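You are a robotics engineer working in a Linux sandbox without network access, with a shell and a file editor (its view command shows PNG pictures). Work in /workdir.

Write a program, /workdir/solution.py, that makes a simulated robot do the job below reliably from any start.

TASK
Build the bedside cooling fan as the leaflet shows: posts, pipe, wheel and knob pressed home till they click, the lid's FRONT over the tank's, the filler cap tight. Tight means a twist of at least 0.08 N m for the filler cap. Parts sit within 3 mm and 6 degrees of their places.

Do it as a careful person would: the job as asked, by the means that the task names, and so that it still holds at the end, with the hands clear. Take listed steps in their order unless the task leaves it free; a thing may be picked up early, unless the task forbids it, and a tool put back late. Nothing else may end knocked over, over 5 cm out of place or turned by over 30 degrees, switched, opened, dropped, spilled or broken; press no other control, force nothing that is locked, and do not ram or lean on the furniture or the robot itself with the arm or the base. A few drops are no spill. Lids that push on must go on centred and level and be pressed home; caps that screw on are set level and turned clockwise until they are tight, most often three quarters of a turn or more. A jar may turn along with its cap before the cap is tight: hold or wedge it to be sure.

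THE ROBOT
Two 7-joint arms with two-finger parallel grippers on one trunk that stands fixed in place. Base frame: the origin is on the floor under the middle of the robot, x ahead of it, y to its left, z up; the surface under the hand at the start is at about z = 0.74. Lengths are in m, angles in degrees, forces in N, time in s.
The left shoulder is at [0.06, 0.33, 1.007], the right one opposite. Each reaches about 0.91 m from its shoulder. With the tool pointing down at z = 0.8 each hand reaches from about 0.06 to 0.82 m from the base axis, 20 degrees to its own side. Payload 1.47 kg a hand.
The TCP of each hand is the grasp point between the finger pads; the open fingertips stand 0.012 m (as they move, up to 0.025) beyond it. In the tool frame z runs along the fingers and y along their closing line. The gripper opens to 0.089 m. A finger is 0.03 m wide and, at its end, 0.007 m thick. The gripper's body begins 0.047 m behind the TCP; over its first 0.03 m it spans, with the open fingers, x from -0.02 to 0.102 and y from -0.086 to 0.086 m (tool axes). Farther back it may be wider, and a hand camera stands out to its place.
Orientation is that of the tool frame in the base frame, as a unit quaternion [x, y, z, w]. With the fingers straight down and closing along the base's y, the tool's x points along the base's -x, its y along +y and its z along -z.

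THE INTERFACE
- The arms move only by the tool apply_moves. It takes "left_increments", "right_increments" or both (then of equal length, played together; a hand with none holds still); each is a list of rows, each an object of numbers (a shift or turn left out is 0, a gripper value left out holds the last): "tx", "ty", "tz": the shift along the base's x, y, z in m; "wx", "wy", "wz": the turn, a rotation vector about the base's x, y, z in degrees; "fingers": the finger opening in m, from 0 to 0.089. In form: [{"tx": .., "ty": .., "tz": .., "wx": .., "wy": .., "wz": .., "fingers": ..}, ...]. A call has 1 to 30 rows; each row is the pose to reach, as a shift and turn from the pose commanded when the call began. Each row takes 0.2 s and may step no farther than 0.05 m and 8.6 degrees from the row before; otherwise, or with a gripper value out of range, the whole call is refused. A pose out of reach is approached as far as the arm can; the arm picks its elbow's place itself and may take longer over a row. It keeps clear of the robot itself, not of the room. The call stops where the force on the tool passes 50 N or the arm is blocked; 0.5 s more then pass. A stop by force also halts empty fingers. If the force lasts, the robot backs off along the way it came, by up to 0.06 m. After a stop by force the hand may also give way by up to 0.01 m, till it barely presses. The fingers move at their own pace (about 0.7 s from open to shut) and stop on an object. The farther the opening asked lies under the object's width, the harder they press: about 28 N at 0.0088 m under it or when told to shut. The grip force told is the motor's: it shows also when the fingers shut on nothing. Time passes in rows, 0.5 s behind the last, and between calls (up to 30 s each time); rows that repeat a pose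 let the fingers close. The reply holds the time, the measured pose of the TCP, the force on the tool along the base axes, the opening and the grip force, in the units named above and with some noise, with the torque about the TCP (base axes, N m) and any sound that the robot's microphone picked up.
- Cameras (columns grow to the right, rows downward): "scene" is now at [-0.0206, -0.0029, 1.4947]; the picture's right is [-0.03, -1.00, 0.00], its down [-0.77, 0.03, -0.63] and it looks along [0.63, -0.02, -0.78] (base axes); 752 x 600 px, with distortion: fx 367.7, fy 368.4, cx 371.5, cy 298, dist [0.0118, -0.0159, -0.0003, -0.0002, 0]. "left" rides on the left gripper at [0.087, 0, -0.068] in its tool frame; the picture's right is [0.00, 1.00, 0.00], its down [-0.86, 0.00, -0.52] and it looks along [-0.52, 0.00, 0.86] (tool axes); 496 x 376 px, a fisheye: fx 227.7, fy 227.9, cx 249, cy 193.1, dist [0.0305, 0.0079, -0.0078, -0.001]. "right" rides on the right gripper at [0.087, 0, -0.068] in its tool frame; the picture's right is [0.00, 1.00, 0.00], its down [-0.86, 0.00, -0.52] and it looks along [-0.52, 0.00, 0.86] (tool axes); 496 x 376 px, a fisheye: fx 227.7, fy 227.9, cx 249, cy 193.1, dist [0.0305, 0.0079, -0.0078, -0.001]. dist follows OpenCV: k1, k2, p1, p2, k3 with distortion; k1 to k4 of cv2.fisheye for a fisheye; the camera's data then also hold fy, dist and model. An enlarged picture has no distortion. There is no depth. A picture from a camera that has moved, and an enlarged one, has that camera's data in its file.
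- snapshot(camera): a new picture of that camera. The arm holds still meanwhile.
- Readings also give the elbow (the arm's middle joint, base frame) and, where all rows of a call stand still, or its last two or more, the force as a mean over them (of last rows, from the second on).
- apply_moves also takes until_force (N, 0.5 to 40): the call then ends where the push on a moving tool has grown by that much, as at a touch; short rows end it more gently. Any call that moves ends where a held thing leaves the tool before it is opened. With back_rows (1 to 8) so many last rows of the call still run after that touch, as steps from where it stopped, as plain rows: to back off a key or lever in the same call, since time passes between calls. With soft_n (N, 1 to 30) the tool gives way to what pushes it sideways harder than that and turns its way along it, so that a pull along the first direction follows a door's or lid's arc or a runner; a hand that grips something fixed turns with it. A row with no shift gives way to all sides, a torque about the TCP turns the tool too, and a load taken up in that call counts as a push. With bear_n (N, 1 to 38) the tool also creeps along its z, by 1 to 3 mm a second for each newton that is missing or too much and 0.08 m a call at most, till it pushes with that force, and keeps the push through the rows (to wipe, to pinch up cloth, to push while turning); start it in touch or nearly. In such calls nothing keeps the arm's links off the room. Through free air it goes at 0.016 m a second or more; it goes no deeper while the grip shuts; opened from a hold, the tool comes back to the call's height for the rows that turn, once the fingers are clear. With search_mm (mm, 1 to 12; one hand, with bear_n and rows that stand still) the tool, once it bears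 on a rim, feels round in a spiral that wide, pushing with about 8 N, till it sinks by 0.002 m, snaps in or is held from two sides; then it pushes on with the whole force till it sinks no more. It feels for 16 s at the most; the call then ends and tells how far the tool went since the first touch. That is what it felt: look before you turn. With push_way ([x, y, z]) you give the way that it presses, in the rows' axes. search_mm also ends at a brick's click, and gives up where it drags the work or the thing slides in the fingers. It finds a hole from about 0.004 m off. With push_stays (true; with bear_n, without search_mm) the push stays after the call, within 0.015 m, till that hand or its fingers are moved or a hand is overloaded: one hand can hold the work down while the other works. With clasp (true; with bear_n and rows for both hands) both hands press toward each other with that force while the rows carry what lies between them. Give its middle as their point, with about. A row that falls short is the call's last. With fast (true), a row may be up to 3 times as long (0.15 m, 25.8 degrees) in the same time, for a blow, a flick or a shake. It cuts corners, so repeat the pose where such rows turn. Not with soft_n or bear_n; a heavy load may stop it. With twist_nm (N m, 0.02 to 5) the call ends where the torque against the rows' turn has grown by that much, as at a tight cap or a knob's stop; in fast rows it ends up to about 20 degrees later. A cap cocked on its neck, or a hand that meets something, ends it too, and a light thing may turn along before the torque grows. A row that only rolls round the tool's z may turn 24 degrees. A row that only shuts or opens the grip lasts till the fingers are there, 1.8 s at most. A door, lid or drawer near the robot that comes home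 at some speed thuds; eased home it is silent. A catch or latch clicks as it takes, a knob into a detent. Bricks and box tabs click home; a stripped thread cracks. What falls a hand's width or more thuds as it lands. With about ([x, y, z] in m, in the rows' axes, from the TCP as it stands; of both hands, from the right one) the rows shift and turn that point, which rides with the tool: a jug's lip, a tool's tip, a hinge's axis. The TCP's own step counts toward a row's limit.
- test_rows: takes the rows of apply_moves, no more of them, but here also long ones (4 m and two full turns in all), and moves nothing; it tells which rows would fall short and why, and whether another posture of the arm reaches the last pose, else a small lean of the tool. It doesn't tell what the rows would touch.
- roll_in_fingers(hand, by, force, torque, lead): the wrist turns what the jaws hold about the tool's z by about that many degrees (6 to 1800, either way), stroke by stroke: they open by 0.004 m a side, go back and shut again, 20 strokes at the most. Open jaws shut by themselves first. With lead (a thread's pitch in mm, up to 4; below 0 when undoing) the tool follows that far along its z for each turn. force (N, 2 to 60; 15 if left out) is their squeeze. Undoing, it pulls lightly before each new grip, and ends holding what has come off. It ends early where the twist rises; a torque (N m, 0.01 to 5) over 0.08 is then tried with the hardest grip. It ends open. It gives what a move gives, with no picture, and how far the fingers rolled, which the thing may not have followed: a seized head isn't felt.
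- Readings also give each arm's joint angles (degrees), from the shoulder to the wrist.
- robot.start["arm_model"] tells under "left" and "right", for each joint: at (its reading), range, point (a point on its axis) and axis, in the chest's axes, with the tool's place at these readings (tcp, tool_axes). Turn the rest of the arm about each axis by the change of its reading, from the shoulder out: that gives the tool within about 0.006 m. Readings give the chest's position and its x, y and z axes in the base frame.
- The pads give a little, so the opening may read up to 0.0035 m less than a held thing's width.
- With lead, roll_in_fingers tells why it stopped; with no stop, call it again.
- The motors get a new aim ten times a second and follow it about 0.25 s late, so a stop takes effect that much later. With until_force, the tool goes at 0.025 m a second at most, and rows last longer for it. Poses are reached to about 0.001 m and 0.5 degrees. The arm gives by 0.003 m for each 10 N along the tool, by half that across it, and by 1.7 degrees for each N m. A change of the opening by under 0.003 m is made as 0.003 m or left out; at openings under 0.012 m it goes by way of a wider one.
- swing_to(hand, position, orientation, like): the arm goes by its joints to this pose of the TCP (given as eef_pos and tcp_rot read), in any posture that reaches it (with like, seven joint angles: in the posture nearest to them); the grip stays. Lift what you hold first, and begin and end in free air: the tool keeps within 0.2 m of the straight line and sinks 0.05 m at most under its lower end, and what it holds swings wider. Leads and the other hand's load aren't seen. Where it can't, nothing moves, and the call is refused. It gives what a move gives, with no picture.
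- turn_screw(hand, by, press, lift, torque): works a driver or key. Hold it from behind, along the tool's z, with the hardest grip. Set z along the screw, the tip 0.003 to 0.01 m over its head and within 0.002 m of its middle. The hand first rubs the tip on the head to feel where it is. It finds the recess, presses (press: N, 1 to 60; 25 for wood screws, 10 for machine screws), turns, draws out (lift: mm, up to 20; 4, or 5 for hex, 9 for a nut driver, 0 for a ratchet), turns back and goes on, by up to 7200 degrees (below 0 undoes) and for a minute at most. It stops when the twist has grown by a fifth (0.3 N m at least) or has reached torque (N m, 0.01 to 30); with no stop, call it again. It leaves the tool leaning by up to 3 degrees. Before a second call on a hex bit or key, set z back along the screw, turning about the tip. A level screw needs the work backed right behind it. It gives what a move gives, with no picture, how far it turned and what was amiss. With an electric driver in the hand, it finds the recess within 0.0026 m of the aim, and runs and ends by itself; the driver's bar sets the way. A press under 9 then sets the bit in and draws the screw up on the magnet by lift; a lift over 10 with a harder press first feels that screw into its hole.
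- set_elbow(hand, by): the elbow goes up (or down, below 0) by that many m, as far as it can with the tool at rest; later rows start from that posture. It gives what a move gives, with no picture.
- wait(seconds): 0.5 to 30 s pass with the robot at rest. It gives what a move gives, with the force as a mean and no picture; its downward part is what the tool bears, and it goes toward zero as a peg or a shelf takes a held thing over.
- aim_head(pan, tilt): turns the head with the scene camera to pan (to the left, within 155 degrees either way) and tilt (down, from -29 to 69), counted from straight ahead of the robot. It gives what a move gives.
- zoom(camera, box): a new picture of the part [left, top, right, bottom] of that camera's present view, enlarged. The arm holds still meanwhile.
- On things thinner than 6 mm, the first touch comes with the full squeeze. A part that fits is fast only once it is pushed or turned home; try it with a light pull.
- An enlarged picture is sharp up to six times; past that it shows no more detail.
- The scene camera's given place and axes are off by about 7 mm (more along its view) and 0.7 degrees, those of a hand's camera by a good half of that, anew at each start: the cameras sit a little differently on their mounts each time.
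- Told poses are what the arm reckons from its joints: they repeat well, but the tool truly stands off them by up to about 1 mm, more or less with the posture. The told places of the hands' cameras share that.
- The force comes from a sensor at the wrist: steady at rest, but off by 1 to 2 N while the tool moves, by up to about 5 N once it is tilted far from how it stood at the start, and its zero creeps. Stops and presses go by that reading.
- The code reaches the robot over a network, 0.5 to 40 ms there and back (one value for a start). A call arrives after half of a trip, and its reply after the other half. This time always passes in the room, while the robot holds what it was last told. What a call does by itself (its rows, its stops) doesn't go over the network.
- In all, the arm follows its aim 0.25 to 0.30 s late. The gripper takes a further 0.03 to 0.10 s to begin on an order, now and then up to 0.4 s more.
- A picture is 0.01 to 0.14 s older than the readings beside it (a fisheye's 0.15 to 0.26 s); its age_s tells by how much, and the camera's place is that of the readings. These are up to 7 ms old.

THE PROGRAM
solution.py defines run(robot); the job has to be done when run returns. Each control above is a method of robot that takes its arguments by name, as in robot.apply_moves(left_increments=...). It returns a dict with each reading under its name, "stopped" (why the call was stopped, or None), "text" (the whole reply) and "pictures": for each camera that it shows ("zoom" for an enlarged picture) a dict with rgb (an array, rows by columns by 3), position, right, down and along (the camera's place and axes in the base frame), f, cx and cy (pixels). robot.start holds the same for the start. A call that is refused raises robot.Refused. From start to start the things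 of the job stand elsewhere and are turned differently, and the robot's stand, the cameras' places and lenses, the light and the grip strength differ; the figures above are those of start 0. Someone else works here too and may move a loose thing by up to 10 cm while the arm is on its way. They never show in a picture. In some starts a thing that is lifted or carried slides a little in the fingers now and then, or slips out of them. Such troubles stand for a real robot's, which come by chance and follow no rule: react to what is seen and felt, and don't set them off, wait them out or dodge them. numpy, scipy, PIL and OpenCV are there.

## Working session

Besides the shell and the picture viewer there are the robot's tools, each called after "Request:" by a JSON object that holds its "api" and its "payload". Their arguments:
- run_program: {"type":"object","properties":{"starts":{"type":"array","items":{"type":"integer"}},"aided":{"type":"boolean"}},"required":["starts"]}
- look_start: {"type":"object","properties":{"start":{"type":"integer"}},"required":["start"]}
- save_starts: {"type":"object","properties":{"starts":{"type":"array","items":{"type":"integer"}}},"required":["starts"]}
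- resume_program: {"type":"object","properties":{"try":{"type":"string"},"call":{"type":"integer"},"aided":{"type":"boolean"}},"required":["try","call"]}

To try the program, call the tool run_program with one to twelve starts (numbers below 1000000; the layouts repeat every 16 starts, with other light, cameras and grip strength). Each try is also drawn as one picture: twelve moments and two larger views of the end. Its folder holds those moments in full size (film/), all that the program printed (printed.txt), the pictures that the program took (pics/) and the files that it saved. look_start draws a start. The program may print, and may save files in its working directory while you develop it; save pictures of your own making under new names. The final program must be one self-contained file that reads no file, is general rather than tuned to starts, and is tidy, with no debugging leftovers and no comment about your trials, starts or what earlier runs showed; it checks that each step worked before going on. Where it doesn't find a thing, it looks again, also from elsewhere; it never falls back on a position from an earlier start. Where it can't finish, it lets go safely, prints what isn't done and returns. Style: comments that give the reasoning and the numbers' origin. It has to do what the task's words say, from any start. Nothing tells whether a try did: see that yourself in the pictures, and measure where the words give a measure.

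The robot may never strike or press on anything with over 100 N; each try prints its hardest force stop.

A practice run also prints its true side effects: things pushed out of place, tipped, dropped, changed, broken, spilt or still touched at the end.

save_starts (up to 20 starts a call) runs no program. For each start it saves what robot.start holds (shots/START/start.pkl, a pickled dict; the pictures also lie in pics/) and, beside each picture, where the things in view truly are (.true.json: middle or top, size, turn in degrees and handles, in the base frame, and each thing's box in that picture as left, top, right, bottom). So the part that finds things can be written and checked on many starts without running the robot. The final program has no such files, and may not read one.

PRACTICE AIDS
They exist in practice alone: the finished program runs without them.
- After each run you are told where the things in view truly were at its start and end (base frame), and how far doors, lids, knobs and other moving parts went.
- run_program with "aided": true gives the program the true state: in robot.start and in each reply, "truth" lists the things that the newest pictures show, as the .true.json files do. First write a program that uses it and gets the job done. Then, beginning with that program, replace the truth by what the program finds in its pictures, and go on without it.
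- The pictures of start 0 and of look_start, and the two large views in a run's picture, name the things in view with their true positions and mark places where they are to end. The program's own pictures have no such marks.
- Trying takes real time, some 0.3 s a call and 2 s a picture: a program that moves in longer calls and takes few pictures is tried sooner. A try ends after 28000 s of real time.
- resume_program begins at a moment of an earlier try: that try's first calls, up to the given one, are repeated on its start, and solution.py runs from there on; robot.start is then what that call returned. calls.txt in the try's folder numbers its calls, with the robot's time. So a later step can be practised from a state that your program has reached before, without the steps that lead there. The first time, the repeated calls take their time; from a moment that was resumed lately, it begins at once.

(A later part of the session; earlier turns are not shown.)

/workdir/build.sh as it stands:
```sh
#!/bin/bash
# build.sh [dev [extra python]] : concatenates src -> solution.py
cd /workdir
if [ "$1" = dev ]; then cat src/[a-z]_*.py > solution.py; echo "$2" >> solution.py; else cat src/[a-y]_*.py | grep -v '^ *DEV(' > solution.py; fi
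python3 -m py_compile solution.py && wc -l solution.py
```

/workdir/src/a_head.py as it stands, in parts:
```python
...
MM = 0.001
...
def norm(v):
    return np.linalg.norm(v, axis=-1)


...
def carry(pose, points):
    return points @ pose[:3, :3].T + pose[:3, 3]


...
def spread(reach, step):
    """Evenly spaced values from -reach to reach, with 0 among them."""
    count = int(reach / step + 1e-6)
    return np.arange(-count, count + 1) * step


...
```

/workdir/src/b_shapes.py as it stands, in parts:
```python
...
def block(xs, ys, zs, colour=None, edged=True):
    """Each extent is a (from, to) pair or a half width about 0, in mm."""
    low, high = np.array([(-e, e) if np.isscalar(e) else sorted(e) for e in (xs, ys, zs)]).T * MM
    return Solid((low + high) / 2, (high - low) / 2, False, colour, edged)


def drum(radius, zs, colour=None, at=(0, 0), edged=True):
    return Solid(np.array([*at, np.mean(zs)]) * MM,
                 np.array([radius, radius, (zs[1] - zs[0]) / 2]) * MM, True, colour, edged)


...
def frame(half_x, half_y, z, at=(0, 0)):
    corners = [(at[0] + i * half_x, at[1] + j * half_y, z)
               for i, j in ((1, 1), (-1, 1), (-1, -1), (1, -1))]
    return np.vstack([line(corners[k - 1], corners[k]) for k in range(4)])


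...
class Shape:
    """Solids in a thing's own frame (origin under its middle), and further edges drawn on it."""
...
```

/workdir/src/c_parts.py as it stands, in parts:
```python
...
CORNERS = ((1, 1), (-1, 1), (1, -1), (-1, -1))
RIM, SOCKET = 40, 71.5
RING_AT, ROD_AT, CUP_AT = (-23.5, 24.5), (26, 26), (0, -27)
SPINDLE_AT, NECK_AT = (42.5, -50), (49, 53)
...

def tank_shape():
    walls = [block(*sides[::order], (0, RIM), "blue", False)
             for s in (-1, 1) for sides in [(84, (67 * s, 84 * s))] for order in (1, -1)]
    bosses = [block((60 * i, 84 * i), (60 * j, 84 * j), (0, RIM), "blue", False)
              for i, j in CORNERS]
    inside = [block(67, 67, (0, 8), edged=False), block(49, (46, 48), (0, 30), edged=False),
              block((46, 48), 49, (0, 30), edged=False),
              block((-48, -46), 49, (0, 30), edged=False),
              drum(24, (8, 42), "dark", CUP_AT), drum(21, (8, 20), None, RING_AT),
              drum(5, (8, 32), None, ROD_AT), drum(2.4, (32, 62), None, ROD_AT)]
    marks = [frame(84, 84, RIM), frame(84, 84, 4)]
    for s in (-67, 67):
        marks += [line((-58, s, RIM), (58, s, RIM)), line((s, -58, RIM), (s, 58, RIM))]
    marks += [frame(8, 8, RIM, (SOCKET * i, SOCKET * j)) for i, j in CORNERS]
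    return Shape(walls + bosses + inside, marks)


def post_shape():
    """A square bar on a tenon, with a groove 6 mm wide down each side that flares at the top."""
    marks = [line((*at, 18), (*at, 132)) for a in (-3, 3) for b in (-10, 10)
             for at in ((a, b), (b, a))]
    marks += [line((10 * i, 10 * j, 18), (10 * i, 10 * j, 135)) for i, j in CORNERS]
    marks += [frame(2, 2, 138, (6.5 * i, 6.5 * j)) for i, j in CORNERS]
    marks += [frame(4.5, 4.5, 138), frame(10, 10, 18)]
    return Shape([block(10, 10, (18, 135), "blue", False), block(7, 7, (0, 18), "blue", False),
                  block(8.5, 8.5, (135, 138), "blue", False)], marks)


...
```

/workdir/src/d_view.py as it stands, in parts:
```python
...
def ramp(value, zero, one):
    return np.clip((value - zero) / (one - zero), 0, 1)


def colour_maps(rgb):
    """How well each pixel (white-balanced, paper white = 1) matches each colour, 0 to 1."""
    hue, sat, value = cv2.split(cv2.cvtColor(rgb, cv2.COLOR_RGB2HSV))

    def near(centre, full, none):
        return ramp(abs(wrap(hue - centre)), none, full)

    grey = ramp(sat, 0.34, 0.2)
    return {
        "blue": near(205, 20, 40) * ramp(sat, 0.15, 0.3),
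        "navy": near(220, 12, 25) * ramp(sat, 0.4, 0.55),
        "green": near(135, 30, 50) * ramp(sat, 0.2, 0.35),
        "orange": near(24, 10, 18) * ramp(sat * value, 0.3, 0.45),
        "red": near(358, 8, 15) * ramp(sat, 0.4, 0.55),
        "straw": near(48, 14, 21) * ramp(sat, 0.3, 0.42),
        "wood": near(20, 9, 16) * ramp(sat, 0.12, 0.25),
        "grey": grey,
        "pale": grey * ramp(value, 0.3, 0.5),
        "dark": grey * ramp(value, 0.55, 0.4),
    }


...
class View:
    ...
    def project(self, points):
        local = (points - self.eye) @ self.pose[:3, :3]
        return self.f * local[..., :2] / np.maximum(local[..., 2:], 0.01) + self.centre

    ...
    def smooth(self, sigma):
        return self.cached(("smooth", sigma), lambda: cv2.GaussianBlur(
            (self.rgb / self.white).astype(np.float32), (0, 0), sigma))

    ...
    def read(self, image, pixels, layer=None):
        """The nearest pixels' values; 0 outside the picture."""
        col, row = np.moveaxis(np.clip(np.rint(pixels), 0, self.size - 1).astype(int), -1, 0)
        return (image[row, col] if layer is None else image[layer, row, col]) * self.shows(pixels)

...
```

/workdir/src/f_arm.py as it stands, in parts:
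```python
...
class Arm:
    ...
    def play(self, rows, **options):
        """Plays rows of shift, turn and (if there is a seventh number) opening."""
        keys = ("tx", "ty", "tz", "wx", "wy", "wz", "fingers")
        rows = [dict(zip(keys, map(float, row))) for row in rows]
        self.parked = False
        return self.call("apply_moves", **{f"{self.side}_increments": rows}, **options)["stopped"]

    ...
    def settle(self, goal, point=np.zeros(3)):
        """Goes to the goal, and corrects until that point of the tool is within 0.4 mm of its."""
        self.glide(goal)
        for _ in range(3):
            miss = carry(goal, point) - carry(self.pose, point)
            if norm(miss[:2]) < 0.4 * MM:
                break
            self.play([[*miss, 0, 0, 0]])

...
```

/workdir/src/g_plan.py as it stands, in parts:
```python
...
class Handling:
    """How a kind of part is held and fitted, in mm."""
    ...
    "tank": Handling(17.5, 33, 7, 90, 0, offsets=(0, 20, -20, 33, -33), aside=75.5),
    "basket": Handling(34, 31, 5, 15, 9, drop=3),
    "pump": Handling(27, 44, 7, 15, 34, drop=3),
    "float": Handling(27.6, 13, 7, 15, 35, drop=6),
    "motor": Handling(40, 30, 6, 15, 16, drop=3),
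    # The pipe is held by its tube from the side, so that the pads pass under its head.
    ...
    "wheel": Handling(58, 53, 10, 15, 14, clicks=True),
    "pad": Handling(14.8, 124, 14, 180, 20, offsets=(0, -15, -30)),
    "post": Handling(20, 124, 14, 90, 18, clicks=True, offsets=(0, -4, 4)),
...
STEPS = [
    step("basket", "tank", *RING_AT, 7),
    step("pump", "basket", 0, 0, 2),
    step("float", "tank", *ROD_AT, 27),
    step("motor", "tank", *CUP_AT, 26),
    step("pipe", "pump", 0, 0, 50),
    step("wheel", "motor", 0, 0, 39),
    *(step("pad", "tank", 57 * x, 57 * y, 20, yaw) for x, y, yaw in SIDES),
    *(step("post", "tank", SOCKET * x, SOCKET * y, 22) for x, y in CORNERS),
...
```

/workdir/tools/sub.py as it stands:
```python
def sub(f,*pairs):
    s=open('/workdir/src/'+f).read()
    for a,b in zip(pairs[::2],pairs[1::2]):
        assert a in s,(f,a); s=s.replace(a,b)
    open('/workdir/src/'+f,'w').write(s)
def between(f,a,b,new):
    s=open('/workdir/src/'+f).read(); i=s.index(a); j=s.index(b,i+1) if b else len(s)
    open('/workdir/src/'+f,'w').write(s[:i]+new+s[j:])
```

View /workdir/tmp/a.png

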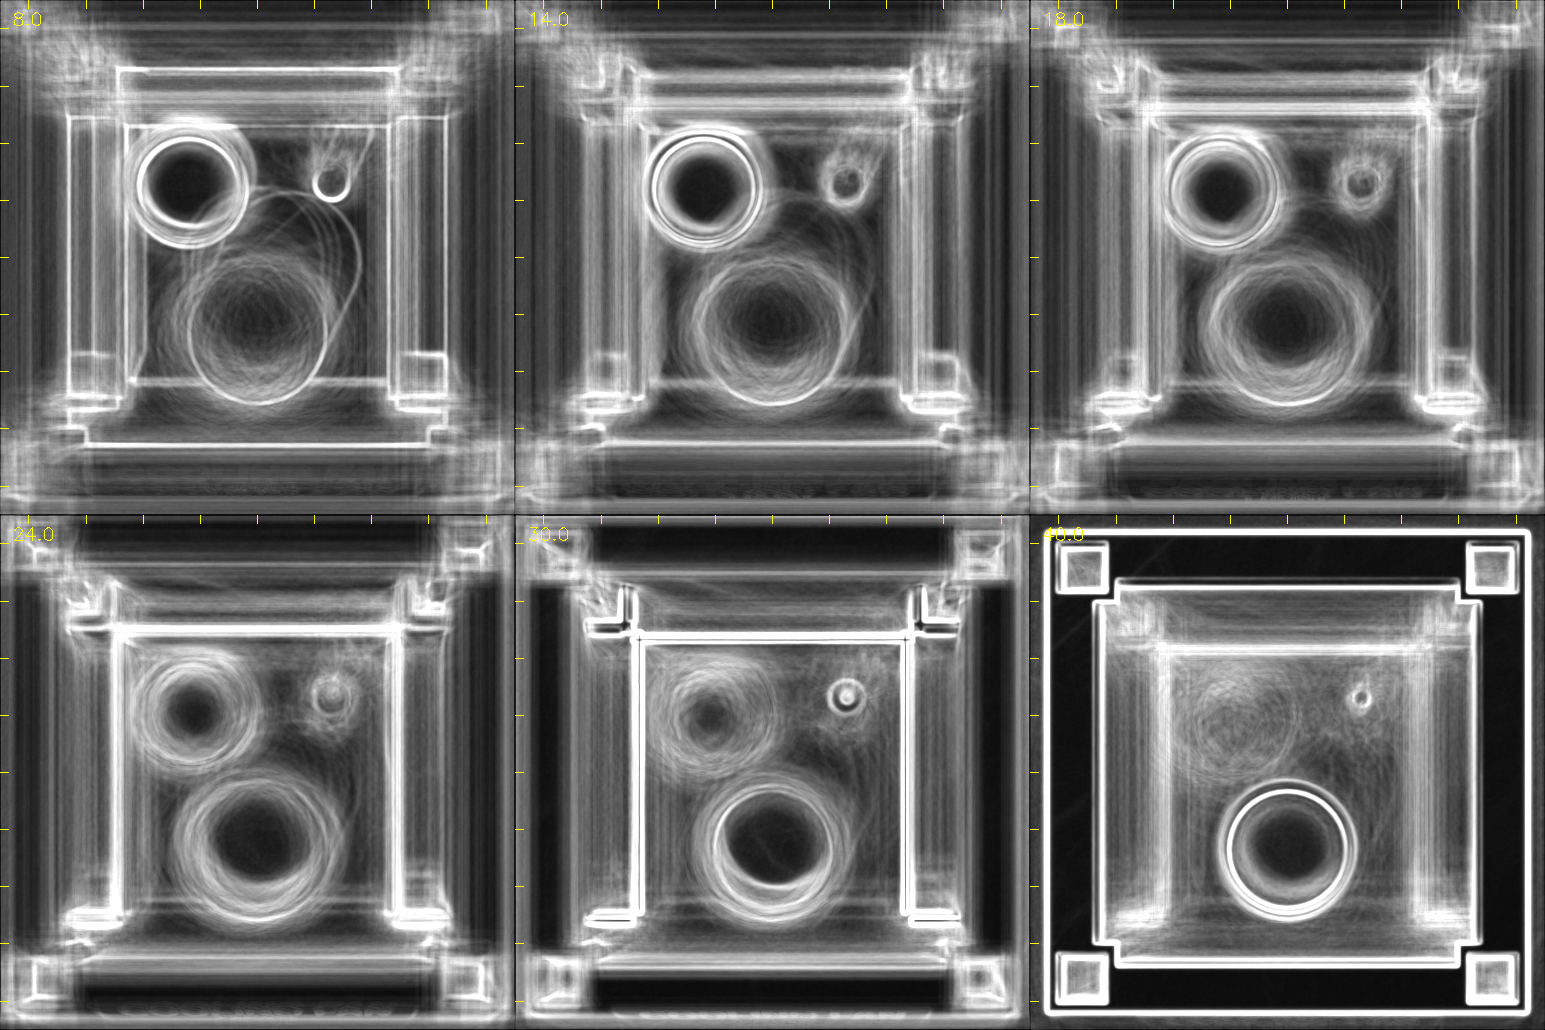

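```bash
cd /workdir && cat > tools/t14.py <<'E'
exec(open('tools/t13.py').read().split('# mean')[0])
def score(P,N):
    A=0
    for v,T in V:
        a,b=[np.log(cv2.remap(v.smooth(0.6),v.project(carry(T.pose,P+s*N*0.3e-3)).astype(np.float32),None,cv2.INTER_CUBIC,borderMode=cv2.BORDER_REPLICATE)+0.1) for s in(-1,1)]
        A=A+np.minimum(norm(a-b),0.25)
    return A.mean(-1)/len(V)
a=np.linspace(0,2*np.pi,60,endpoint=False); N=np.c_[np.cos(a),np.sin(a),0*a]
from scipy.ndimage import maximum_filter
def peaks(name,M,us,zs,k=7):
    i,j=np.nonzero((maximum_filter(M,5)==M)); o=np.argsort(-M[i,j])[:k]
    print(name,[(float(round(us[j[q]],1)),float(zs[i[q]]),float(round(M[i[q],j[q]],3))) for q in o])
for name,c,rs,zs in (('ring',(-24,24),np.arange(12,24,.25),np.arange(4,26,.5)),('cup',(0,-27),np.arange(17,27,.25),np.arange(24,48,.5)),('rod',(26,26),np.arange(1,8,.25),np.arange(24,68,.5))):
    M=np.array([score((np.array([*c,z])+rs[:,None,None]*N)*MM,N) for z in zs]); peaks(name,M,rs,zs)
    i,j=np.unravel_index(M.argmax(),M.shape); d=spread(2,.25)
    M2=np.array([score((np.array([c[0],c[1]+dy,zs[i]])+d[:,None,None]*X+rs[j]*N)*MM,N) for dy in d]); peaks(' centre',M2,c[0]+d,c[1]+d,1)
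us=np.arange(42,88,.25); zs=np.arange(4,46,.5); t=spread(40,2)
for name,n,al in (('back',Y,X),('right',X,Y),('front',-Y,X)):
    M=np.array([score((z*Z+us[:,None,None]*n+t[:,None]*al)*MM,n) for z in zs]); peaks(name,M,us,zs,10)
us=np.arange(58,88,.25); zs=np.arange(16,46,.5); t=71.5+spread(5,.5)
M=sum(np.array([score((z*Z+us[:,None,None]*n+t[:,None]*al)*MM,n) for z in zs]) for n,al in((X,Y),(Y,X),(-X,Y),(-Y,X)))/4; peaks('socket',M,us,zs,10)
us=np.arange(44,58,.25); zs=np.arange(4,40,.5); t=57+spread(5,.5)
M=sum(np.array([score((z*Z+us[:,None,None]*n+t[:,None]*al)*MM,n) for z in zs]) for n,al in((X,Y),(Y,X),(-X,Y),(-Y,X)))/4; peaks('ends',M,us,zs,6)
E
cd /workdir && PYTHONPATH=$PYTHONPATH:tools python3 tools/t14.py
```

```text
ring [(17.5, 14.0, 0.17100000381469727), (20.5, 15.5, 0.1679999977350235), (17.5, 8.0, 0.164000004529953), (20.2, 7.5, 0.15000000596046448), (21.2, 13.0, 0.14399999380111694), (19.0, 16.5, 0.13600000739097595), (19.5, 18.0, 0.13500000536441803)]
 centre [(-24.0, 24.0, 0.17100000381469727)]
cup [(20.5, 40.0, 0.22100000083446503), (24.0, 42.0, 0.1770000010728836), (22.2, 42.0, 0.15800000727176666), (22.8, 44.5, 0.14399999380111694), (20.2, 30.5, 0.1420000046491623), (24.5, 24.0, 0.11500000208616257), (24.5, 33.0, 0.1080000028014183)]
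 centre [(0.0, -27.0, 0.22100000083446503)]
rod [(2.2, 60.5, 0.24699999392032623), (2.8, 38.5, 0.1340000033378601), (6.0, 31.5, 0.13199999928474426), (2.8, 54.0, 0.1289999932050705), (2.0, 30.5, 0.12300000339746475), (1.0, 32.5, 0.10499999672174454), (5.0, 67.5, 0.09700000286102295)]
 centre [(26.0, 26.0, 0.24699999392032623)]
back [(83.8, 40.5, 0.25), (49.0, 28.5, 0.24799999594688416), (47.2, 30.5, 0.24699999392032623), (66.0, 37.5, 0.24400000274181366), (45.8, 30.0, 0.2199999988079071), (44.5, 37.0, 0.20499999821186066), (45.0, 35.0, 0.20399999618530273), (65.8, 8.5, 0.17599999904632568), (42.5, 38.0, 0.17100000381469727), (46.0, 8.0, 0.14000000059604645)]
right [(84.2, 40.0, 0.25), (45.8, 29.5, 0.24199999868869781), (65.8, 38.0, 0.23800000548362732), (49.0, 27.5, 0.23399999737739563), (47.2, 30.5, 0.22300000488758087), (45.8, 33.5, 0.19099999964237213), (47.0, 27.0, 0.1889999955892563), (47.5, 24.5, 0.17499999701976776), (49.8, 20.0, 0.16300000250339508), (49.8, 17.0, 0.15600000321865082)]
front [(67.8, 40.0, 0.24799999594688416), (65.8, 37.5, 0.23800000548362732), (84.8, 38.0, 0.2370000034570694), (84.0, 40.5, 0.2329999953508377), (65.2, 10.5, 0.18299999833106995), (65.8, 45.0, 0.17299999296665192), (68.0, 31.5, 0.16599999368190765), (64.8, 22.5, 0.1420000046491623), (63.5, 44.5, 0.11800000071525574), (46.8, 39.5, 0.0989999994635582)]
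socket [(64.8, 38.5, 0.24899999797344208), (79.0, 38.5, 0.24699999392032623), (84.0, 40.5, 0.24400000274181366), (80.5, 45.5, 0.1420000046491623), (80.8, 40.0, 0.125), (78.5, 23.0, 0.11999999731779099), (86.0, 27.0, 0.11800000071525574), (85.5, 31.5, 0.11800000071525574), (77.8, 33.0, 0.11599999666213989), (60.0, 16.0, 0.07500000298023224)]
ends [(53.0, 30.5, 0.23600000143051147), (48.8, 28.0, 0.23600000143051147), (48.2, 10.5, 0.1379999965429306), (53.8, 17.0, 0.13199999928474426), (52.8, 19.5, 0.12999999523162842), (47.8, 16.5, 0.12600000202655792)]
```

```bash
cd /workdir && python3 - <<'E'
import sys; sys.path.insert(0,'tools')
from sub import *
sub('c_parts.py','(-23.5, 24.5)','(-24, 24)','RIM, SOCKET = 40, 71.5','RIM, SOCKET, CHANNEL = 40, 72, 57.5')
between('c_parts.py','def tank_shape','def post_shape','''def tank_shape():
    walls = [block(*sides[::order], (0, RIM), "blue", False)
             for s in (-1, 1) for sides in [(84, (66 * s, 84 * s))] for order in (1, -1)]
    bosses = [block((60 * i, 84 * i), (60 * j, 84 * j), (0, RIM), "blue", False)
              for i, j in CORNERS]
    inside = [block(66, 66, (0, 8), edged=False), block(49, (46, 49), (0, 30), edged=False),
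              block((46, 49), 49, (0, 30), edged=False),
              block((-49, -46), 49, (0, 30), edged=False),
              drum(24, (8, 42), "dark", CUP_AT), drum(20.5, (8, 16), None, RING_AT),
              drum(6, (8, 32), None, ROD_AT), drum(2.4, (32, 61), None, ROD_AT)]
    marks = [frame(84, 84, RIM), frame(84, 84, 4)]
    marks += [frame(8, 8, RIM, (SOCKET * i, SOCKET * j)) for i, j in CORNERS]
    return Shape(walls + bosses + inside, marks)


''')
sub('g_plan.py','*RING_AT, 7)','*RING_AT, 8)','"basket", 0, 0, 2)','"basket", 0, 0, 4)','*ROD_AT, 27)','*ROD_AT, 32)','*CUP_AT, 26)','*CUP_AT, 30)',
 'Handling(34, 31, 5, 15, 9,','Handling(34, 31, 5, 15, 8,','15, 34, drop','15, 32, drop','15, 35, drop','15, 30, drop','15, 16, drop','15, 12, drop',
 '57 * x, 57 * y, 20, yaw','CHANNEL * x, CHANNEL * y, 8, yaw','Handling(14.8, 124, 14, 180, 20,','Handling(14.8, 124, 14, 180, 32,')
sub('f_arm.py','''            if norm(miss[:2]) < 0.4 * MM:
                break
            self.play([[*miss, 0, 0, 0]])''','''            if norm(miss[:2]) < 0.5 * MM:
                break
            self.play([[*(0.8 * miss), 0, 0, 0]])''','within 0.4 mm','within 0.5 mm')
sub('d_view.py','near(24, 10, 18) * ramp(sat * value, 0.3, 0.45)','near(24, 10, 18) * np.maximum(ramp(sat * value, 0.3, 0.45), ramp(sat, 0.6, 0.7))')
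E
./build.sh dev "STEPS=STEPS[:]"; grep -n "sound" -r runs/011_start28/log.txt | head; grep -v '^ *[0-9.]* c[0-9]*     \.' runs/011_start28/log.txt | grep -v truth | tail -40 | cut -c1-200
```

```text
1677 solution.py
 175.3 c94   locate#34 basket (2, 2, 0) L 0.87 [0.86 0.89] d [2.66 0.39 0.32] [-0.01  0.01  0.  ] at [622.59 121.93 747.83] 0.0s
 179.4 c98   locate#35 pump (1.5, 0, 3) L 0.72 [0.77 0.67] d [ 0.01 -0.24 -0.16] [0.07 0.06 0.  ] at [622.69 121.82 790.86] 0.1s
 179.4 c98   locate#36 tank (3, 3, 0) L 0.82 [0.76 0.88] d [ 0.18 -0.43  0.64] [ 0.09 -0.01 -0.06] at [594.58 104.64 740.62] 0.0s
 179.4 c98   locate#37 basket (2, 2, 0) L 0.79 [0.79 0.78] d [0.08 0.   0.2 ] [-0.01 -0.   -0.  ] at [622.86 121.52 748.18] 0.0s
 188.7 c104 let_go pump foot in seat [ 0.19 -0.35  1.58] 
 191.2 c106 confirm
 193.7 c109   locate#38 tank (6, 6, 0) L 0.82 [0.77 0.86] d [0.04 0.04 0.53] [-0.01  0.04  0.09] at [594.61 104.65 740.54] 0.2s
 193.7 c109   locate#39 basket (2, 2, 0) L 0.70 [0.81 0.58] d [ 0.72 -0.04  0.07] [ 0.01 -0.   -0.  ] at [623.6  121.55 748.12] 0.0s
 193.7 c109   locate#40 pump (4, 4, 0) L 0.62 [0.73 0.52] d [-0.43 -0.54  1.1 ] [-0.11  0.03  0.  ] at [623.14 120.95 751.21] 0.0s
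 193.7 c109 confirm pump 0.6226311 [-0.3  -0.69  1.1 ] [-0.11  0.03  0.  ] 
 193.7 c109 === STEP float real 172
 208.6 c115   locate#41 float (25, 25, 0) L 0.87 [0.8  0.94] d [-1.08 -2.33  0.59] [ 0.    0.02 -0.  ] at [ 526.03 -458.17  740.59] 0.1s
 208.6 c115   locate#42 float (4, 4, 0) L 0.87 [0.8  0.94] d [-0.    0.    0.57] [ 0.    0.02 -0.  ] at [ 526.02 -458.17  740.57] 0.0s
 208.6 c115 take float right merit 1.88 lean 5.00 [-1.65  0.   31.86]
 217.4 c121 deliver
 223.7 c124   locate#43 float (5.0, 0, 10) L 0.62 [0.72 0.52] d [-1.56  0.49  1.09] [-0.08  0.54 -0.  ] at [613.41  71.73 825.32] 0.2s
 223.7 c124   locate#44 tank (10, 10, 0) L 0.82 [0.76 0.87] d [-0.98 -0.81  0.11] [ 0.13 -0.09 -0.49] at [593.58 104.08 740.06] 0.1s
 229.5 c131   locate#45 float (1.5, 0, 3) L 0.60 [0.74 0.47] d [-0.1  -0.13  0.15] [ 0.05 -0.1   0.  ] at [613.03  72.2  809.06] 0.1s
 229.5 c131   locate#46 tank (3, 3, 0) L 0.82 [0.77 0.87] d [-0.11  0.21  0.19] [ 0.14 -0.1  -0.03] at [593.52 104.38 740.13] 0.1s
 238.3 c137 let_go float foot in seat [-0.14  0.25  3.98] 
 240.8 c139 confirm
 243.3 c142   locate#47 tank (6, 6, 0) L 0.81 [0.77 0.84] d [ 0.24 -0.2   0.21] [ 0.09 -0.12 -0.05] at [593.82 104.25 740.16] 0.2s
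 243.3 c142   locate#48 float (4, 4, 0) L 0.80 [0.74 0.86] d [-0.75 -0.06  1.87] [1.03 0.15 0.01] at [611.95  72.85 769.02] 0.0s
 243.3 c142 confirm float 0.8027574 [ 0.05 -0.79  1.87] [1.03 0.15 0.01] 
 243.3 c142 === STEP motor real 216
 261.5 c148   locate#49 motor (25, 25, 0) L 0.77 [0.78 0.75] d [-3.54  0.3   1.51] [-0.01 -0.01 -0.  ] at [409.82 227.25 741.51] 0.1s
 261.5 c148   locate#50 motor (4, 4, 0) L 0.77 [0.78 0.75] d [-0.    0.01  1.51] [ 0.   -0.02 -0.  ] at [409.82 227.26 741.51] 0.1s
 261.5 c148 take motor left merit 1.99 lean 0.00 [ 0.    0.   47.99]
 273.1 c157 deliver
 277.0 c160   locate#51 motor (5.0, 0, 10) L 0.80 [0.79 0.81] d [-0.03 -0.23 -0.37] [ 0.06 -0.19 -0.  ] at [567.75 111.07 826.58] 0.2s
 277.0 c160   locate#52 tank (10, 10, 0) L 0.77 [0.66 0.88] d [0.44 0.67 0.99] [-0.12  0.1   0.17] at [594.2  104.79 741.02] 0.2s
 283.9 c167   locate#53 motor (1.5, 0, 3) L 0.74 [0.78 0.69] d [ 0.07  0.07 -0.08] [-0.08  0.03  0.  ] at [567.54 110.53 790.27] 0.1s
 283.9 c167   locate#54 tank (3, 3, 0) L 0.78 [0.69 0.87] d [-0.06  0.29  0.74] [-0.1   0.06  0.01] at [594.11 105.02 740.76] 0.1s
 289.3 c171 press 15 5.39
 293.2 c175 let_go motor foot in seat [ 0.25 -0.33  5.59] 
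 295.7 c177 confirm
 297.7 c180   locate#55 tank (6, 6, 0) L 0.83 [0.73 0.93] d [ 0.07 -0.1   0.69] [-0.06  0.13  0.12] at [594.11 104.85 740.73] 0.2s
 297.7 c180   locate#56 motor (4, 4, 0) L 0.90 [0.8 1. ] d [-2.04  1.08  2.2 ] [ 0.96  0.44 -0.  ] at [565.68 112.75 768.99] 0.0s
 297.7 c180 confirm motor 0.9020266 [-0.94 -2.55  2.21] [ 0.96  0.44 -0.  ] 
 306.3 c183 END real 272
```

Request:
{"api": "run_program", "payload": {"starts": [28,17], "aided": true}}

```text
start 28: the program ran to its end; ended at 471 s after 281 calls; force stops 0; side effects: dc tank is still touched; picture: runs/012_start28/film.png
truly, at the start (base frame, m): fan tank middle [0.594, 0.104, 0.771], turned -104.0 degrees; pump basket middle [0.445, -0.081, 0.758], turned -180.0 degrees; water pump middle [0.511, -0.162, 0.771], turned 30.0 degrees; level float middle [0.526, -0.458, 0.751], turned 109.0 degrees; fan motor middle [0.41, 0.227, 0.767], turned 40.0 degrees; straw pad middle [0.631, 0.53, 0.815], turned 6.0 degrees; straw pad middle [0.636, 0.485, 0.815], turned 6.0 degrees; straw pad middle [0.64, 0.439, 0.815], turned 6.0 degrees; louvred side panel middle [0.672, 0.359, 0.805], turned 8.0 degrees; louvred side panel middle [0.678, 0.317, 0.805], turned 8.0 degrees; louvred side panel middle [0.682, 0.283, 0.805], turned 8.0 degrees; front grille middle [0.687, 0.246, 0.805], turned 8.0 degrees; fan lid middle [0.638, -0.252, 0.762], turned -92.0 degrees; sprinkler pipe middle [0.516, 0.264, 0.791], turned -90.0 degrees; blower wheel middle [0.647, -0.081, 0.771], turned -90.0 degrees; corner post middle [0.516, 0.464, 0.817], turned -90.0 degrees
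truly, at the end (base frame, m): fan tank middle [0.492, 0.048, 0.771], turned -86.0 degrees; pump basket middle [0.514, 0.074, 0.766], turned -131.0 degrees; water pump middle [0.513, 0.073, 0.783], turned 81.0 degrees; level float middle [0.519, 0.024, 0.783], turned 172.0 degrees; fan motor middle [0.465, 0.046, 0.796], turned 28.0 degrees; straw pad middle [0.631, 0.53, 0.815], turned 6.0 degrees; straw pad middle [0.636, 0.485, 0.815], turned 6.0 degrees; straw pad middle [0.64, 0.439, 0.815], turned 6.0 degrees; louvred side panel middle [0.672, 0.359, 0.805], turned 8.0 degrees; louvred side panel middle [0.678, 0.317, 0.805], turned 8.0 degrees; louvred side panel middle [0.682, 0.283, 0.805], turned 8.0 degrees; front grille middle [0.687, 0.246, 0.805], turned 8.0 degrees; fan lid middle [0.638, -0.252, 0.762], turned -92.0 degrees; sprinkler pipe middle [0.513, 0.074, 0.848], turned -74.0 degrees; blower wheel middle [0.465, 0.047, 0.843], turned -59.0 degrees; corner post middle [0.516, 0.464, 0.817], turned -90.0 degrees
basket: the fingers missed it
verse(s.seat(_S['step']))@arm.pose@arm.held.pose)[:3,3]/MM if 'step' in _S else '',arm.sounds))
                                                                                       ~~~~~~^^^^^^^^^^^^
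  File "solution.py", line 1314, in seat
    return self.host(step).pose @ step.seat
           ~~~~~~~~~^^^^^^
  File "solution.py", line 1311, in host
    return next(piece for piece in self.tank.pieces if piece.name == step.host)
                                   ^^^^^^^^^
  File "solution.py", line 1161, in tank
    return self.things["tank"]
           ~~~~~~~~~~~^^^^^^^^
KeyError: 'tank'

start 17: the program ran to its end; ended at 466 s after 285 calls; force stops 0; side effects: dc tank is still touched; picture: runs/012_start17/film.png
truly, at the start (base frame, m): fan tank middle [0.648, 0.081, 0.771], turned -100.0 degrees; pump basket middle [0.416, 0.129, 0.758], turned -170.0 degrees; water pump middle [0.508, 0.062, 0.771], turned -163.0 degrees; level float middle [0.459, -0.007, 0.751], turned -164.0 degrees; fan motor middle [0.493, -0.273, 0.767], turned 73.0 degrees; straw pad middle [0.625, 0.537, 0.815], turned -27.0 degrees; straw pad middle [0.604, 0.496, 0.815], turned -27.0 degrees; straw pad middle [0.583, 0.455, 0.815], turned -27.0 degrees; louvred side panel middle [0.572, 0.38, 0.805], turned 2.0 degrees; louvred side panel middle [0.574, 0.338, 0.805], turned 2.0 degrees; louvred side panel middle [0.575, 0.304, 0.805], turned 2.0 degrees; front grille middle [0.577, 0.266, 0.805], turned 2.0 degrees; fan lid middle [0.648, -0.247, 0.762], turned -78.0 degrees; sprinkler pipe middle [0.503, 0.169, 0.75], turned -64.0 degrees; blower wheel middle [0.663, -0.076, 0.771], turned 17.0 degrees; corner post middle [0.456, 0.481, 0.817], turned -99.0 degrees
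truly, at the end (base frame, m): fan tank middle [0.592, 0.073, 0.771], turned -98.0 degrees; pump basket middle [0.619, 0.094, 0.766], turned -163.0 degrees; water pump middle [0.619, 0.095, 0.783], turned -156.0 degrees; level float middle [0.615, 0.044, 0.783], turned -142.0 degrees; fan motor middle [0.566, 0.077, 0.796], turned 140.0 degrees; straw pad middle [0.625, 0.537, 0.815], turned -27.0 degrees; straw pad middle [0.604, 0.496, 0.815], turned -27.0 degrees; straw pad middle [0.583, 0.455, 0.815], turned -27.0 degrees; louvred side panel middle [0.572, 0.38, 0.805], turned 2.0 degrees; louvred side panel middle [0.574, 0.338, 0.805], turned 2.0 degrees; louvred side panel middle [0.575, 0.304, 0.805], turned 2.0 degrees; front grille middle [0.577, 0.266, 0.805], turned 2.0 degrees; fan lid middle [0.648, -0.247, 0.762], turned -78.0 degrees; sprinkler pipe middle [0.619, 0.095, 0.848], turned 82.0 degrees; blower wheel middle [0.566, 0.077, 0.842], turned 22.0 degrees; corner post middle [0.456, 0.481, 0.817], turned -99.0 degrees
verse(s.seat(_S['step']))@arm.pose@arm.held.pose)[:3,3]/MM if 'step' in _S else '',arm.sounds))
                                                                                       ~~~~~~^^^^^^^^^^^^
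  File "solution.py", line 1314, in seat
    return self.host(step).pose @ step.seat
           ~~~~~~~~~^^^^^^
  File "solution.py", line 1311, in host
    return next(piece for piece in self.tank.pieces if piece.name == step.host)
                                   ^^^^^^^^^
  File "solution.py", line 1161, in tank
    return self.things["tank"]
           ~~~~~~~~~~~^^^^^^^^
KeyError: 'tank'
```

```bash
cd /workdir && cat > tools/lg.sh <<'E'
#!/bin/bash
# lg.sh run from_call to_call [v]: log lines between two call numbers; v = with calls
f=$(ls -d /workdir/runs/$1*)/log.txt
awk -v a=$2 -v b=$3 '{c=substr($2,2)+0; if(c>=a&&c<=b)print}' $f | grep -v '  truth \[' | { if [ -z "$4" ]; then grep -v ' c[0-9]*     \.'; else sed -E 's/ J \[[^]]*\]//; s/\. apply//'; fi; } | sed -E 's/ +/ /g; s/\[ /[/g; s/ \]/]/g' | cut -c1-190
E
cat > tools/ov.sh <<'E'
#!/bin/bash
# ov.sh run : overview
for d in /workdir/runs/$1*; do echo "## $d"; grep -E "STEP|!!!|take |let_go|confirm [a-z]|END|draw_tank|put_down|Error" $d/log.txt | sed -E 's/ +/ /g; s/\[ /[/g; s/ \]/]/g' | cut -c1-150 | awk '/STEP/{printf "\n"} {printf "%s | ", $0}' | sed -E 's/\| +[0-9.]+ c/| c/g; s/foot in seat //g; s/=== STEP//g'; echo; done
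E
chmod +x tools/*.sh; tools/ov.sh 012; tools/lg.sh 012_start28 45 75 v
```

```text
## /workdir/runs/012_start17

 0.0 c0  basket real 0 | c50 take basket left merit 1.95 lean 0.00 [0. 0. 50.52] | c68 let_go basket [0.52 0.06 -0.36]  | c73 confirm basket 0.8525784 [0.43 0.71 0.18] [0.03 -0.1 -0.]  | 
 151.2 c73  pump real 149 | c76 take pump left merit 1.94 lean 5.00 [-1.65 0. 62.89] | c95 let_go pump [-0.05 0.39 -1.01]  | c100 confirm pump 0.5832926 [0.5 -0.08 -0.25] [-0.09 0.03 -0.]  | 
 187.6 c100  float real 185 | c103 take float left merit 1.93 lean 5.00 [-1.65 0. 31.86] | c141 let_go float [-0.34 -1.5 -0.56]  | c146 confirm float 0.7731984 [-0.3 -1.11 -0.12] [0.37 -0.15 -0.]  | 
 241.1 c146  motor real 245 | c152 take motor right merit 1.84 lean 10.00 [-3.49 0. 49.77] | c175 let_go motor [-0.24 0.53 2.32]  | c180 confirm motor 0.8692098 [0.13 0.19 1.22] [-0.13 0.34 -0.]  | 
 293.4 c180  pipe real 295 | c190 take pipe left merit 1.29 lean -75.00 [19.92 0. 57.34] | c217 let_go pipe [-2.31 -2.27 -2.99]  | c222 confirm pipe 0.47477716 [-0.87 3.23 0.2] [-0.5 0.08 0.]  | 
 358.5 c222  wheel real 367 | c229 take wheel right merit 1.80 lean 15.00 [-3.74 0. 66.95] | c263 let_go wheel [-1.42 -1.17 -6.82]  | c268 confirm wheel 0.5681882 [1.48 0.78 0.33] [0.52 -0.19 0.]  | 
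 428.2 c268  pad real 451 | c268 draw_tank_near | c278 take tank left merit 0.27 lean 0.00 [75.5 20. 51.1] |  self.draw_tank_near() |  File "solution.py", line 1573, in draw_tank_near |  self.let_go(plan.arm) |  _wrap(Job,'let_go',lambda s,arm:DEV('let_go',arm.held.name,'foot in seat',(inverse(s.seat(_S['step']))@arm.pose@arm.held.pose)[:3,3]/MM if 'step' in  | KeyError: 'tank' | c285 END real 494 | 
## /workdir/runs/012_start28

 0.0 c0  basket real 0 | c50 take basket left merit 2.00 lean 0.00 [0. 0. 50.52] | c59 !!! TROUBLE the fingers missed it | c70 take basket left merit 2.00 lean 0.00 [0. 0. 50.52] | c87 let_go basket [-0.05 -0.04 4.82]  | c92 confirm basket 0.8605324 [0.17 0.7 0.17] [-0.11 -0.18 -0.]  | 
 189.8 c92  pump real 184 | c95 take pump left merit 1.94 lean 5.00 [-1.65 0. 62.89] | c117 let_go pump [0.39 -0.05 -0.5]  | c122 confirm pump 0.5992858 [0.8 -0.11 -0.06] [-0.17 -0.27 0.]  | 
 229.3 c122  float real 226 | c128 take float right merit 1.88 lean 5.00 [-1.65 0. 31.86] | c144 let_go float [0.31 -0.63 -0.47]  | c149 confirm float 0.785496 [-0.49 -0.12 0.52] [0.13 -0.32 -0.]  | 
 274.5 c149  motor real 274 | c155 take motor left merit 1.99 lean 0.00 [0. 0. 47.99] | c177 let_go motor [-0.27 0.59 2.16]  | c182 confirm motor 0.90215194 [-0.64 -0.64 0.75] [0.38 0.21 -0.]  | 
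 324.7 c182  pipe real 322 | c188 take pipe left merit 1.97 lean -58.00 [20.25 0. 64.65] | c216 let_go pipe [-3.38 2. -1.89]  | c221 confirm pipe 0.4692225 [-0.9 -1.8 0.03] [0.08 -0.1 -0.]  | 
 372.9 c221  wheel real 378 | c228 take wheel right merit 1.85 lean 10.00 [-2.33 0. 66.21] | c259 let_go wheel [1.54 -0.28 -4.66]  | c264 confirm wheel 0.5993015 [2.55 1.87 1.42] [0.29 0.03 0.]  | 
 437.0 c264  pad real 449 | c264 draw_tank_near | c274 take tank left merit 0.44 lean -10.00 [75.5 3.5 52.88] |  self.draw_tank_near() |  File "solution.py", line 1573, in draw_tank_near |  self.let_go(plan.arm) |  _wrap(Job,'let_go',lambda s,arm:DEV('let_go',arm.held.name,'foot in seat',(inverse(s.seat(_S['step']))@arm.pose@arm.held.pose)[:3,3]/MM if 'step' in  | KeyError: 'tank' | c281 END real 487 | 
 110.7 c46 locate#21 tank (40, 40, 0) L 0.78 [0.78 0.78] d [5.94 -4.87 -0.35] [-0.05 0.04 0.19] at [599.83 99.04 739.97] 0.5s
 117.1 c47 l 20 [529.7 178.8 1099.8] F [-0.1, 0.0, 0.2] T [0.0, -0.01, 0.01] w 74.00 
 121.4 c48 l 19 [447.2 -78.1 860.6] F [-0.1, 0.1, 0.0] T [-0.01, -0.03, -0.01] w 74.00 
 122.5 c50 locate#22 basket (25, 25, 0) L 0.87 [0.86 0.88] d [-1.84 -1.14 -0.35] [0.06 0.1 -0.] at [444.9 -80.16 739.65] 0.1s
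 122.5 c50 locate#23 basket (4, 4, 0) L 0.87 [0.86 0.88] d [0.04 -0.02 -0.34] [0.06 0.1 -0.] at [444.91 -80.17 739.66] 0.1s
 122.5 c50 take basket left merit 2.00 lean 0.00 [0. 0. 50.52]
 124.2 c51 l 3 [445.4 -80.5 860.5] F [-0.1, 0.0, 0.3] T [0.01, -0.02, -0.01] w 48.10 
 125.1 c52 l 2 [445.6 -80.4 834.5] F [0.0, -0.1, 0.1] T [0.02, 0.01, 0.01] w 48.10 
 125.8 c53 l 1 [444.2 -80.3 835.6] F [0.2, -0.2, 0.3] T [0.03, 0.01, 0.01] w 48.10 
 126.6 c54 l 1 [445.6 -80.1 835.6] F [0.1, -0.3, 0.1] T [0.05, 0.01, 0.01] w 48.10 
 127.3 c55 l 1 [445.3 -80. 834.7] F [0.0, -0.2, 0.2] T [0.03, 0.0, 0.01] w 48.10 
 130.2 c56 l 12 u [445. -80.6 790.6] F [0.3, -0.1, 0.2] T [0.01, 0.03, 0.01] w 48.10 
 130.9 c57 l 1 [445. -80.2 790.2] F [0.2, -0.2, 0.2] T [0.04, 0.02, 0.01] w 48.10 
 132.1 c58 l 1 [445. -80.2 790.2] F [0.0, -0.2, 0.3] T [0.03, -0.01, 0.01] w 0.00 
 133.2 c59 l 1 [445. -80.2 790.2] F [0.2, -0.2, 0.4] T [0.03, 0.02, 0.01] w 48.10 
 133.2 c59 !!! TROUBLE the fingers missed it
 133.2 c59 back_off
 134.9 c60 l 6 [444.7 -80.5 840.] F [0.1, -0.2, 0.2] T [0.04, 0.01, 0.0] w 48.10 
 134.9 c60 survey
 139.7 c61 l 20 [530.2 204.9 1100.7] F [0.2, 0.0, 0.1] T [0.01, 0.01, 0.01] w 48.10 
 144.4 c62 l 20 [332. 557.6 1099.7] F [0.1, 0.0, 0.1] T [0.02, 0.0, 0.0] w 48.10 
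 145.1 c63 . swing l 0 [331.9 558.6 1099.6] F [0.0, -0.2, 0.1] T [0.04, -0.01, 0.0] w 48.10 
 145.1 c66 locate#24 leaflet (12, 12, 0) L 0.83 [0.85 0.81] d [-0.05 -0.06 0.06] [0.01 -0.01 -0.] at [796.42 17.66 741.01] 0.3s
 145.1 c66 locate#25 tank (12, 12, 0) L 0.78 [0.78 0.78] d [0.28 0.02 -0.36] [-0.06 0.04 -0.01] at [594.17 103.93 739.97] 0.1s
 145.1 c66 locate#26 lid (12, 12, 0) L 0.87 [0.81 0.94] d [-0.1 0.07 0.05] [-0.03 -0.01 0.13] at [639.41 -251.33 740.05] 0.0s
 145.1 c66 locate#27 post rack (12, 12, 0) L 0.81 [0.8 0.82] d [-6.2 -3.55 -0.25] [-0.25 -0.25 -0.8] at [518.22 385.75 739.73] 0.1s
 145.1 c66 locate#28 pad rack (12, 12, 0) L 0.84 [0.77 0.9] d [-1.8 -1.04 -0.17] [-0.07 0.03 0.1] at [631.97 477.09 739.83] 0.0s
 145.1 c66 locate#29 panel rack (12, 12, 0) L 0.73 [0.72 0.73] d [-1.21 -0.65 -0.15] [-0.06 -0.02 0.2] at [681.05 301.14 739.85] 0.0s
 145.1 c66 locate#30 basket (12, 12, 0) L 0.11 [0.22 0.] d [12.97 5.21 0.02] [0. 0. -0.] at [457.88 -74.95 739.68] 0.0s
 145.1 c66 find basket 1 0.87 [454.34 12.08 739.72]
 145.1 c66 locate#31 float (12, 12, 0) L 0.80 [0.77 0.82] d [0.12 -0.09 -0.] [-0.01 0. -0.] at [526.79 -456.17 740.] 0.0s
 145.1 c66 locate#32 knob (12, 12, 0) L 0.84 [0.77 0.9] d [0.24 -0.24 0.04] [-0. 0. 0.] at [405.27 -301.34 740.04] 0.0s
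 145.1 c66 locate#33 cap (12, 12, 0) L 0.89 [0.85 0.93] d [0.27 -0.16 0.02] [-0.01 -0.01 -0.] at [509.69 -241.36 740.02] 0.0s
 145.1 c66 locate#34 wheel (12, 12, 0) L 0.74 [0.82 0.67] d [-0.54 0.11 -0.14] [-0. 0.04 0.] at [647.43 -80.52 739.86] 0.0s
 145.1 c66 locate#35 motor (12, 12, 0) L 0.85 [0.72 0.98] d [-0.07 -0.18 -0.09] [0. -0.03 0.] at [413.25 226.79 739.91] 0.0s
 145.1 c66 locate#36 pump (12, 12, 0) L 0.78 [0.65 0.91] d [0.23 -0.06 -0.07] [-0.03 -0.04 -0.] at [512.51 -161.03 739.93] 0.0s
 145.1 c66 locate#37 pipe (12, 12, 0) L 0.82 [0.8 0.84] d [0.4 0.36 -0.02] [-0.06 -0.03 0.] at [520.81 264.19 739.98] 0.0s
 145.1 c66 find pipe 1 0.82 [520.83 264.09 739.99]
 145.1 c66 find pipe 45 0.63 [504.79 256.12 747.33]
 156.4 c67 l 18 [505.4 229.8 1100.] F [0.5, 0.1, 0.0] T [-0.02, 0.06, -0.01] w 74.00 
 160.5 c68 l 18 [453.4 12.6 860.] F [0.1, 0.1, 0.1] T [-0.02, 0.01, 0.01] w 74.00 
 161.7 c70 locate#38 basket (25, 25, 0) L 0.88 [0.85 0.9] d [-2.05 -0.55 -0.29] [0.08 0.08 -0.] at [452.27 11.55 739.71] 0.1s
 161.7 c70 locate#39 basket (4, 4, 0) L 0.88 [0.85 0.9] d [0.03 -0.03 -0.29] [0.08 0.08 -0.] at [452.27 11.55 739.71] 0.1s
 161.7 c70 take basket left merit 2.00 lean 0.00 [0. 0. 50.52]
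 163.4 c71 l 3 [453.5 11.6 860.4] F [0.3, 0.1, 0.3] T [-0.01, 0.04, 0.02] w 48.10 
 164.4 c72 l 2 [451.9 11.4 835.4] F [0.0, 0.0, 0.2] T [0.02, 0.0, 0.02] w 48.10 
 165.1 c73 l 1 [452. 11.4 835.5] F [0.1, -0.1, 0.3] T [0.02, 0.02, 0.02] w 48.10 
 168.0 c74 l 12 u [452.8 11.3 789.8] F [0.0, 0.0, 0.6] T [0.01, -0.02, 0.0] w 48.10 
 168.8 c75 l 1 [452.6 11.4 790.] F [0.2, -0.1, 0.4] T [0.03, 0.01, 0.01] w 48.10 
```

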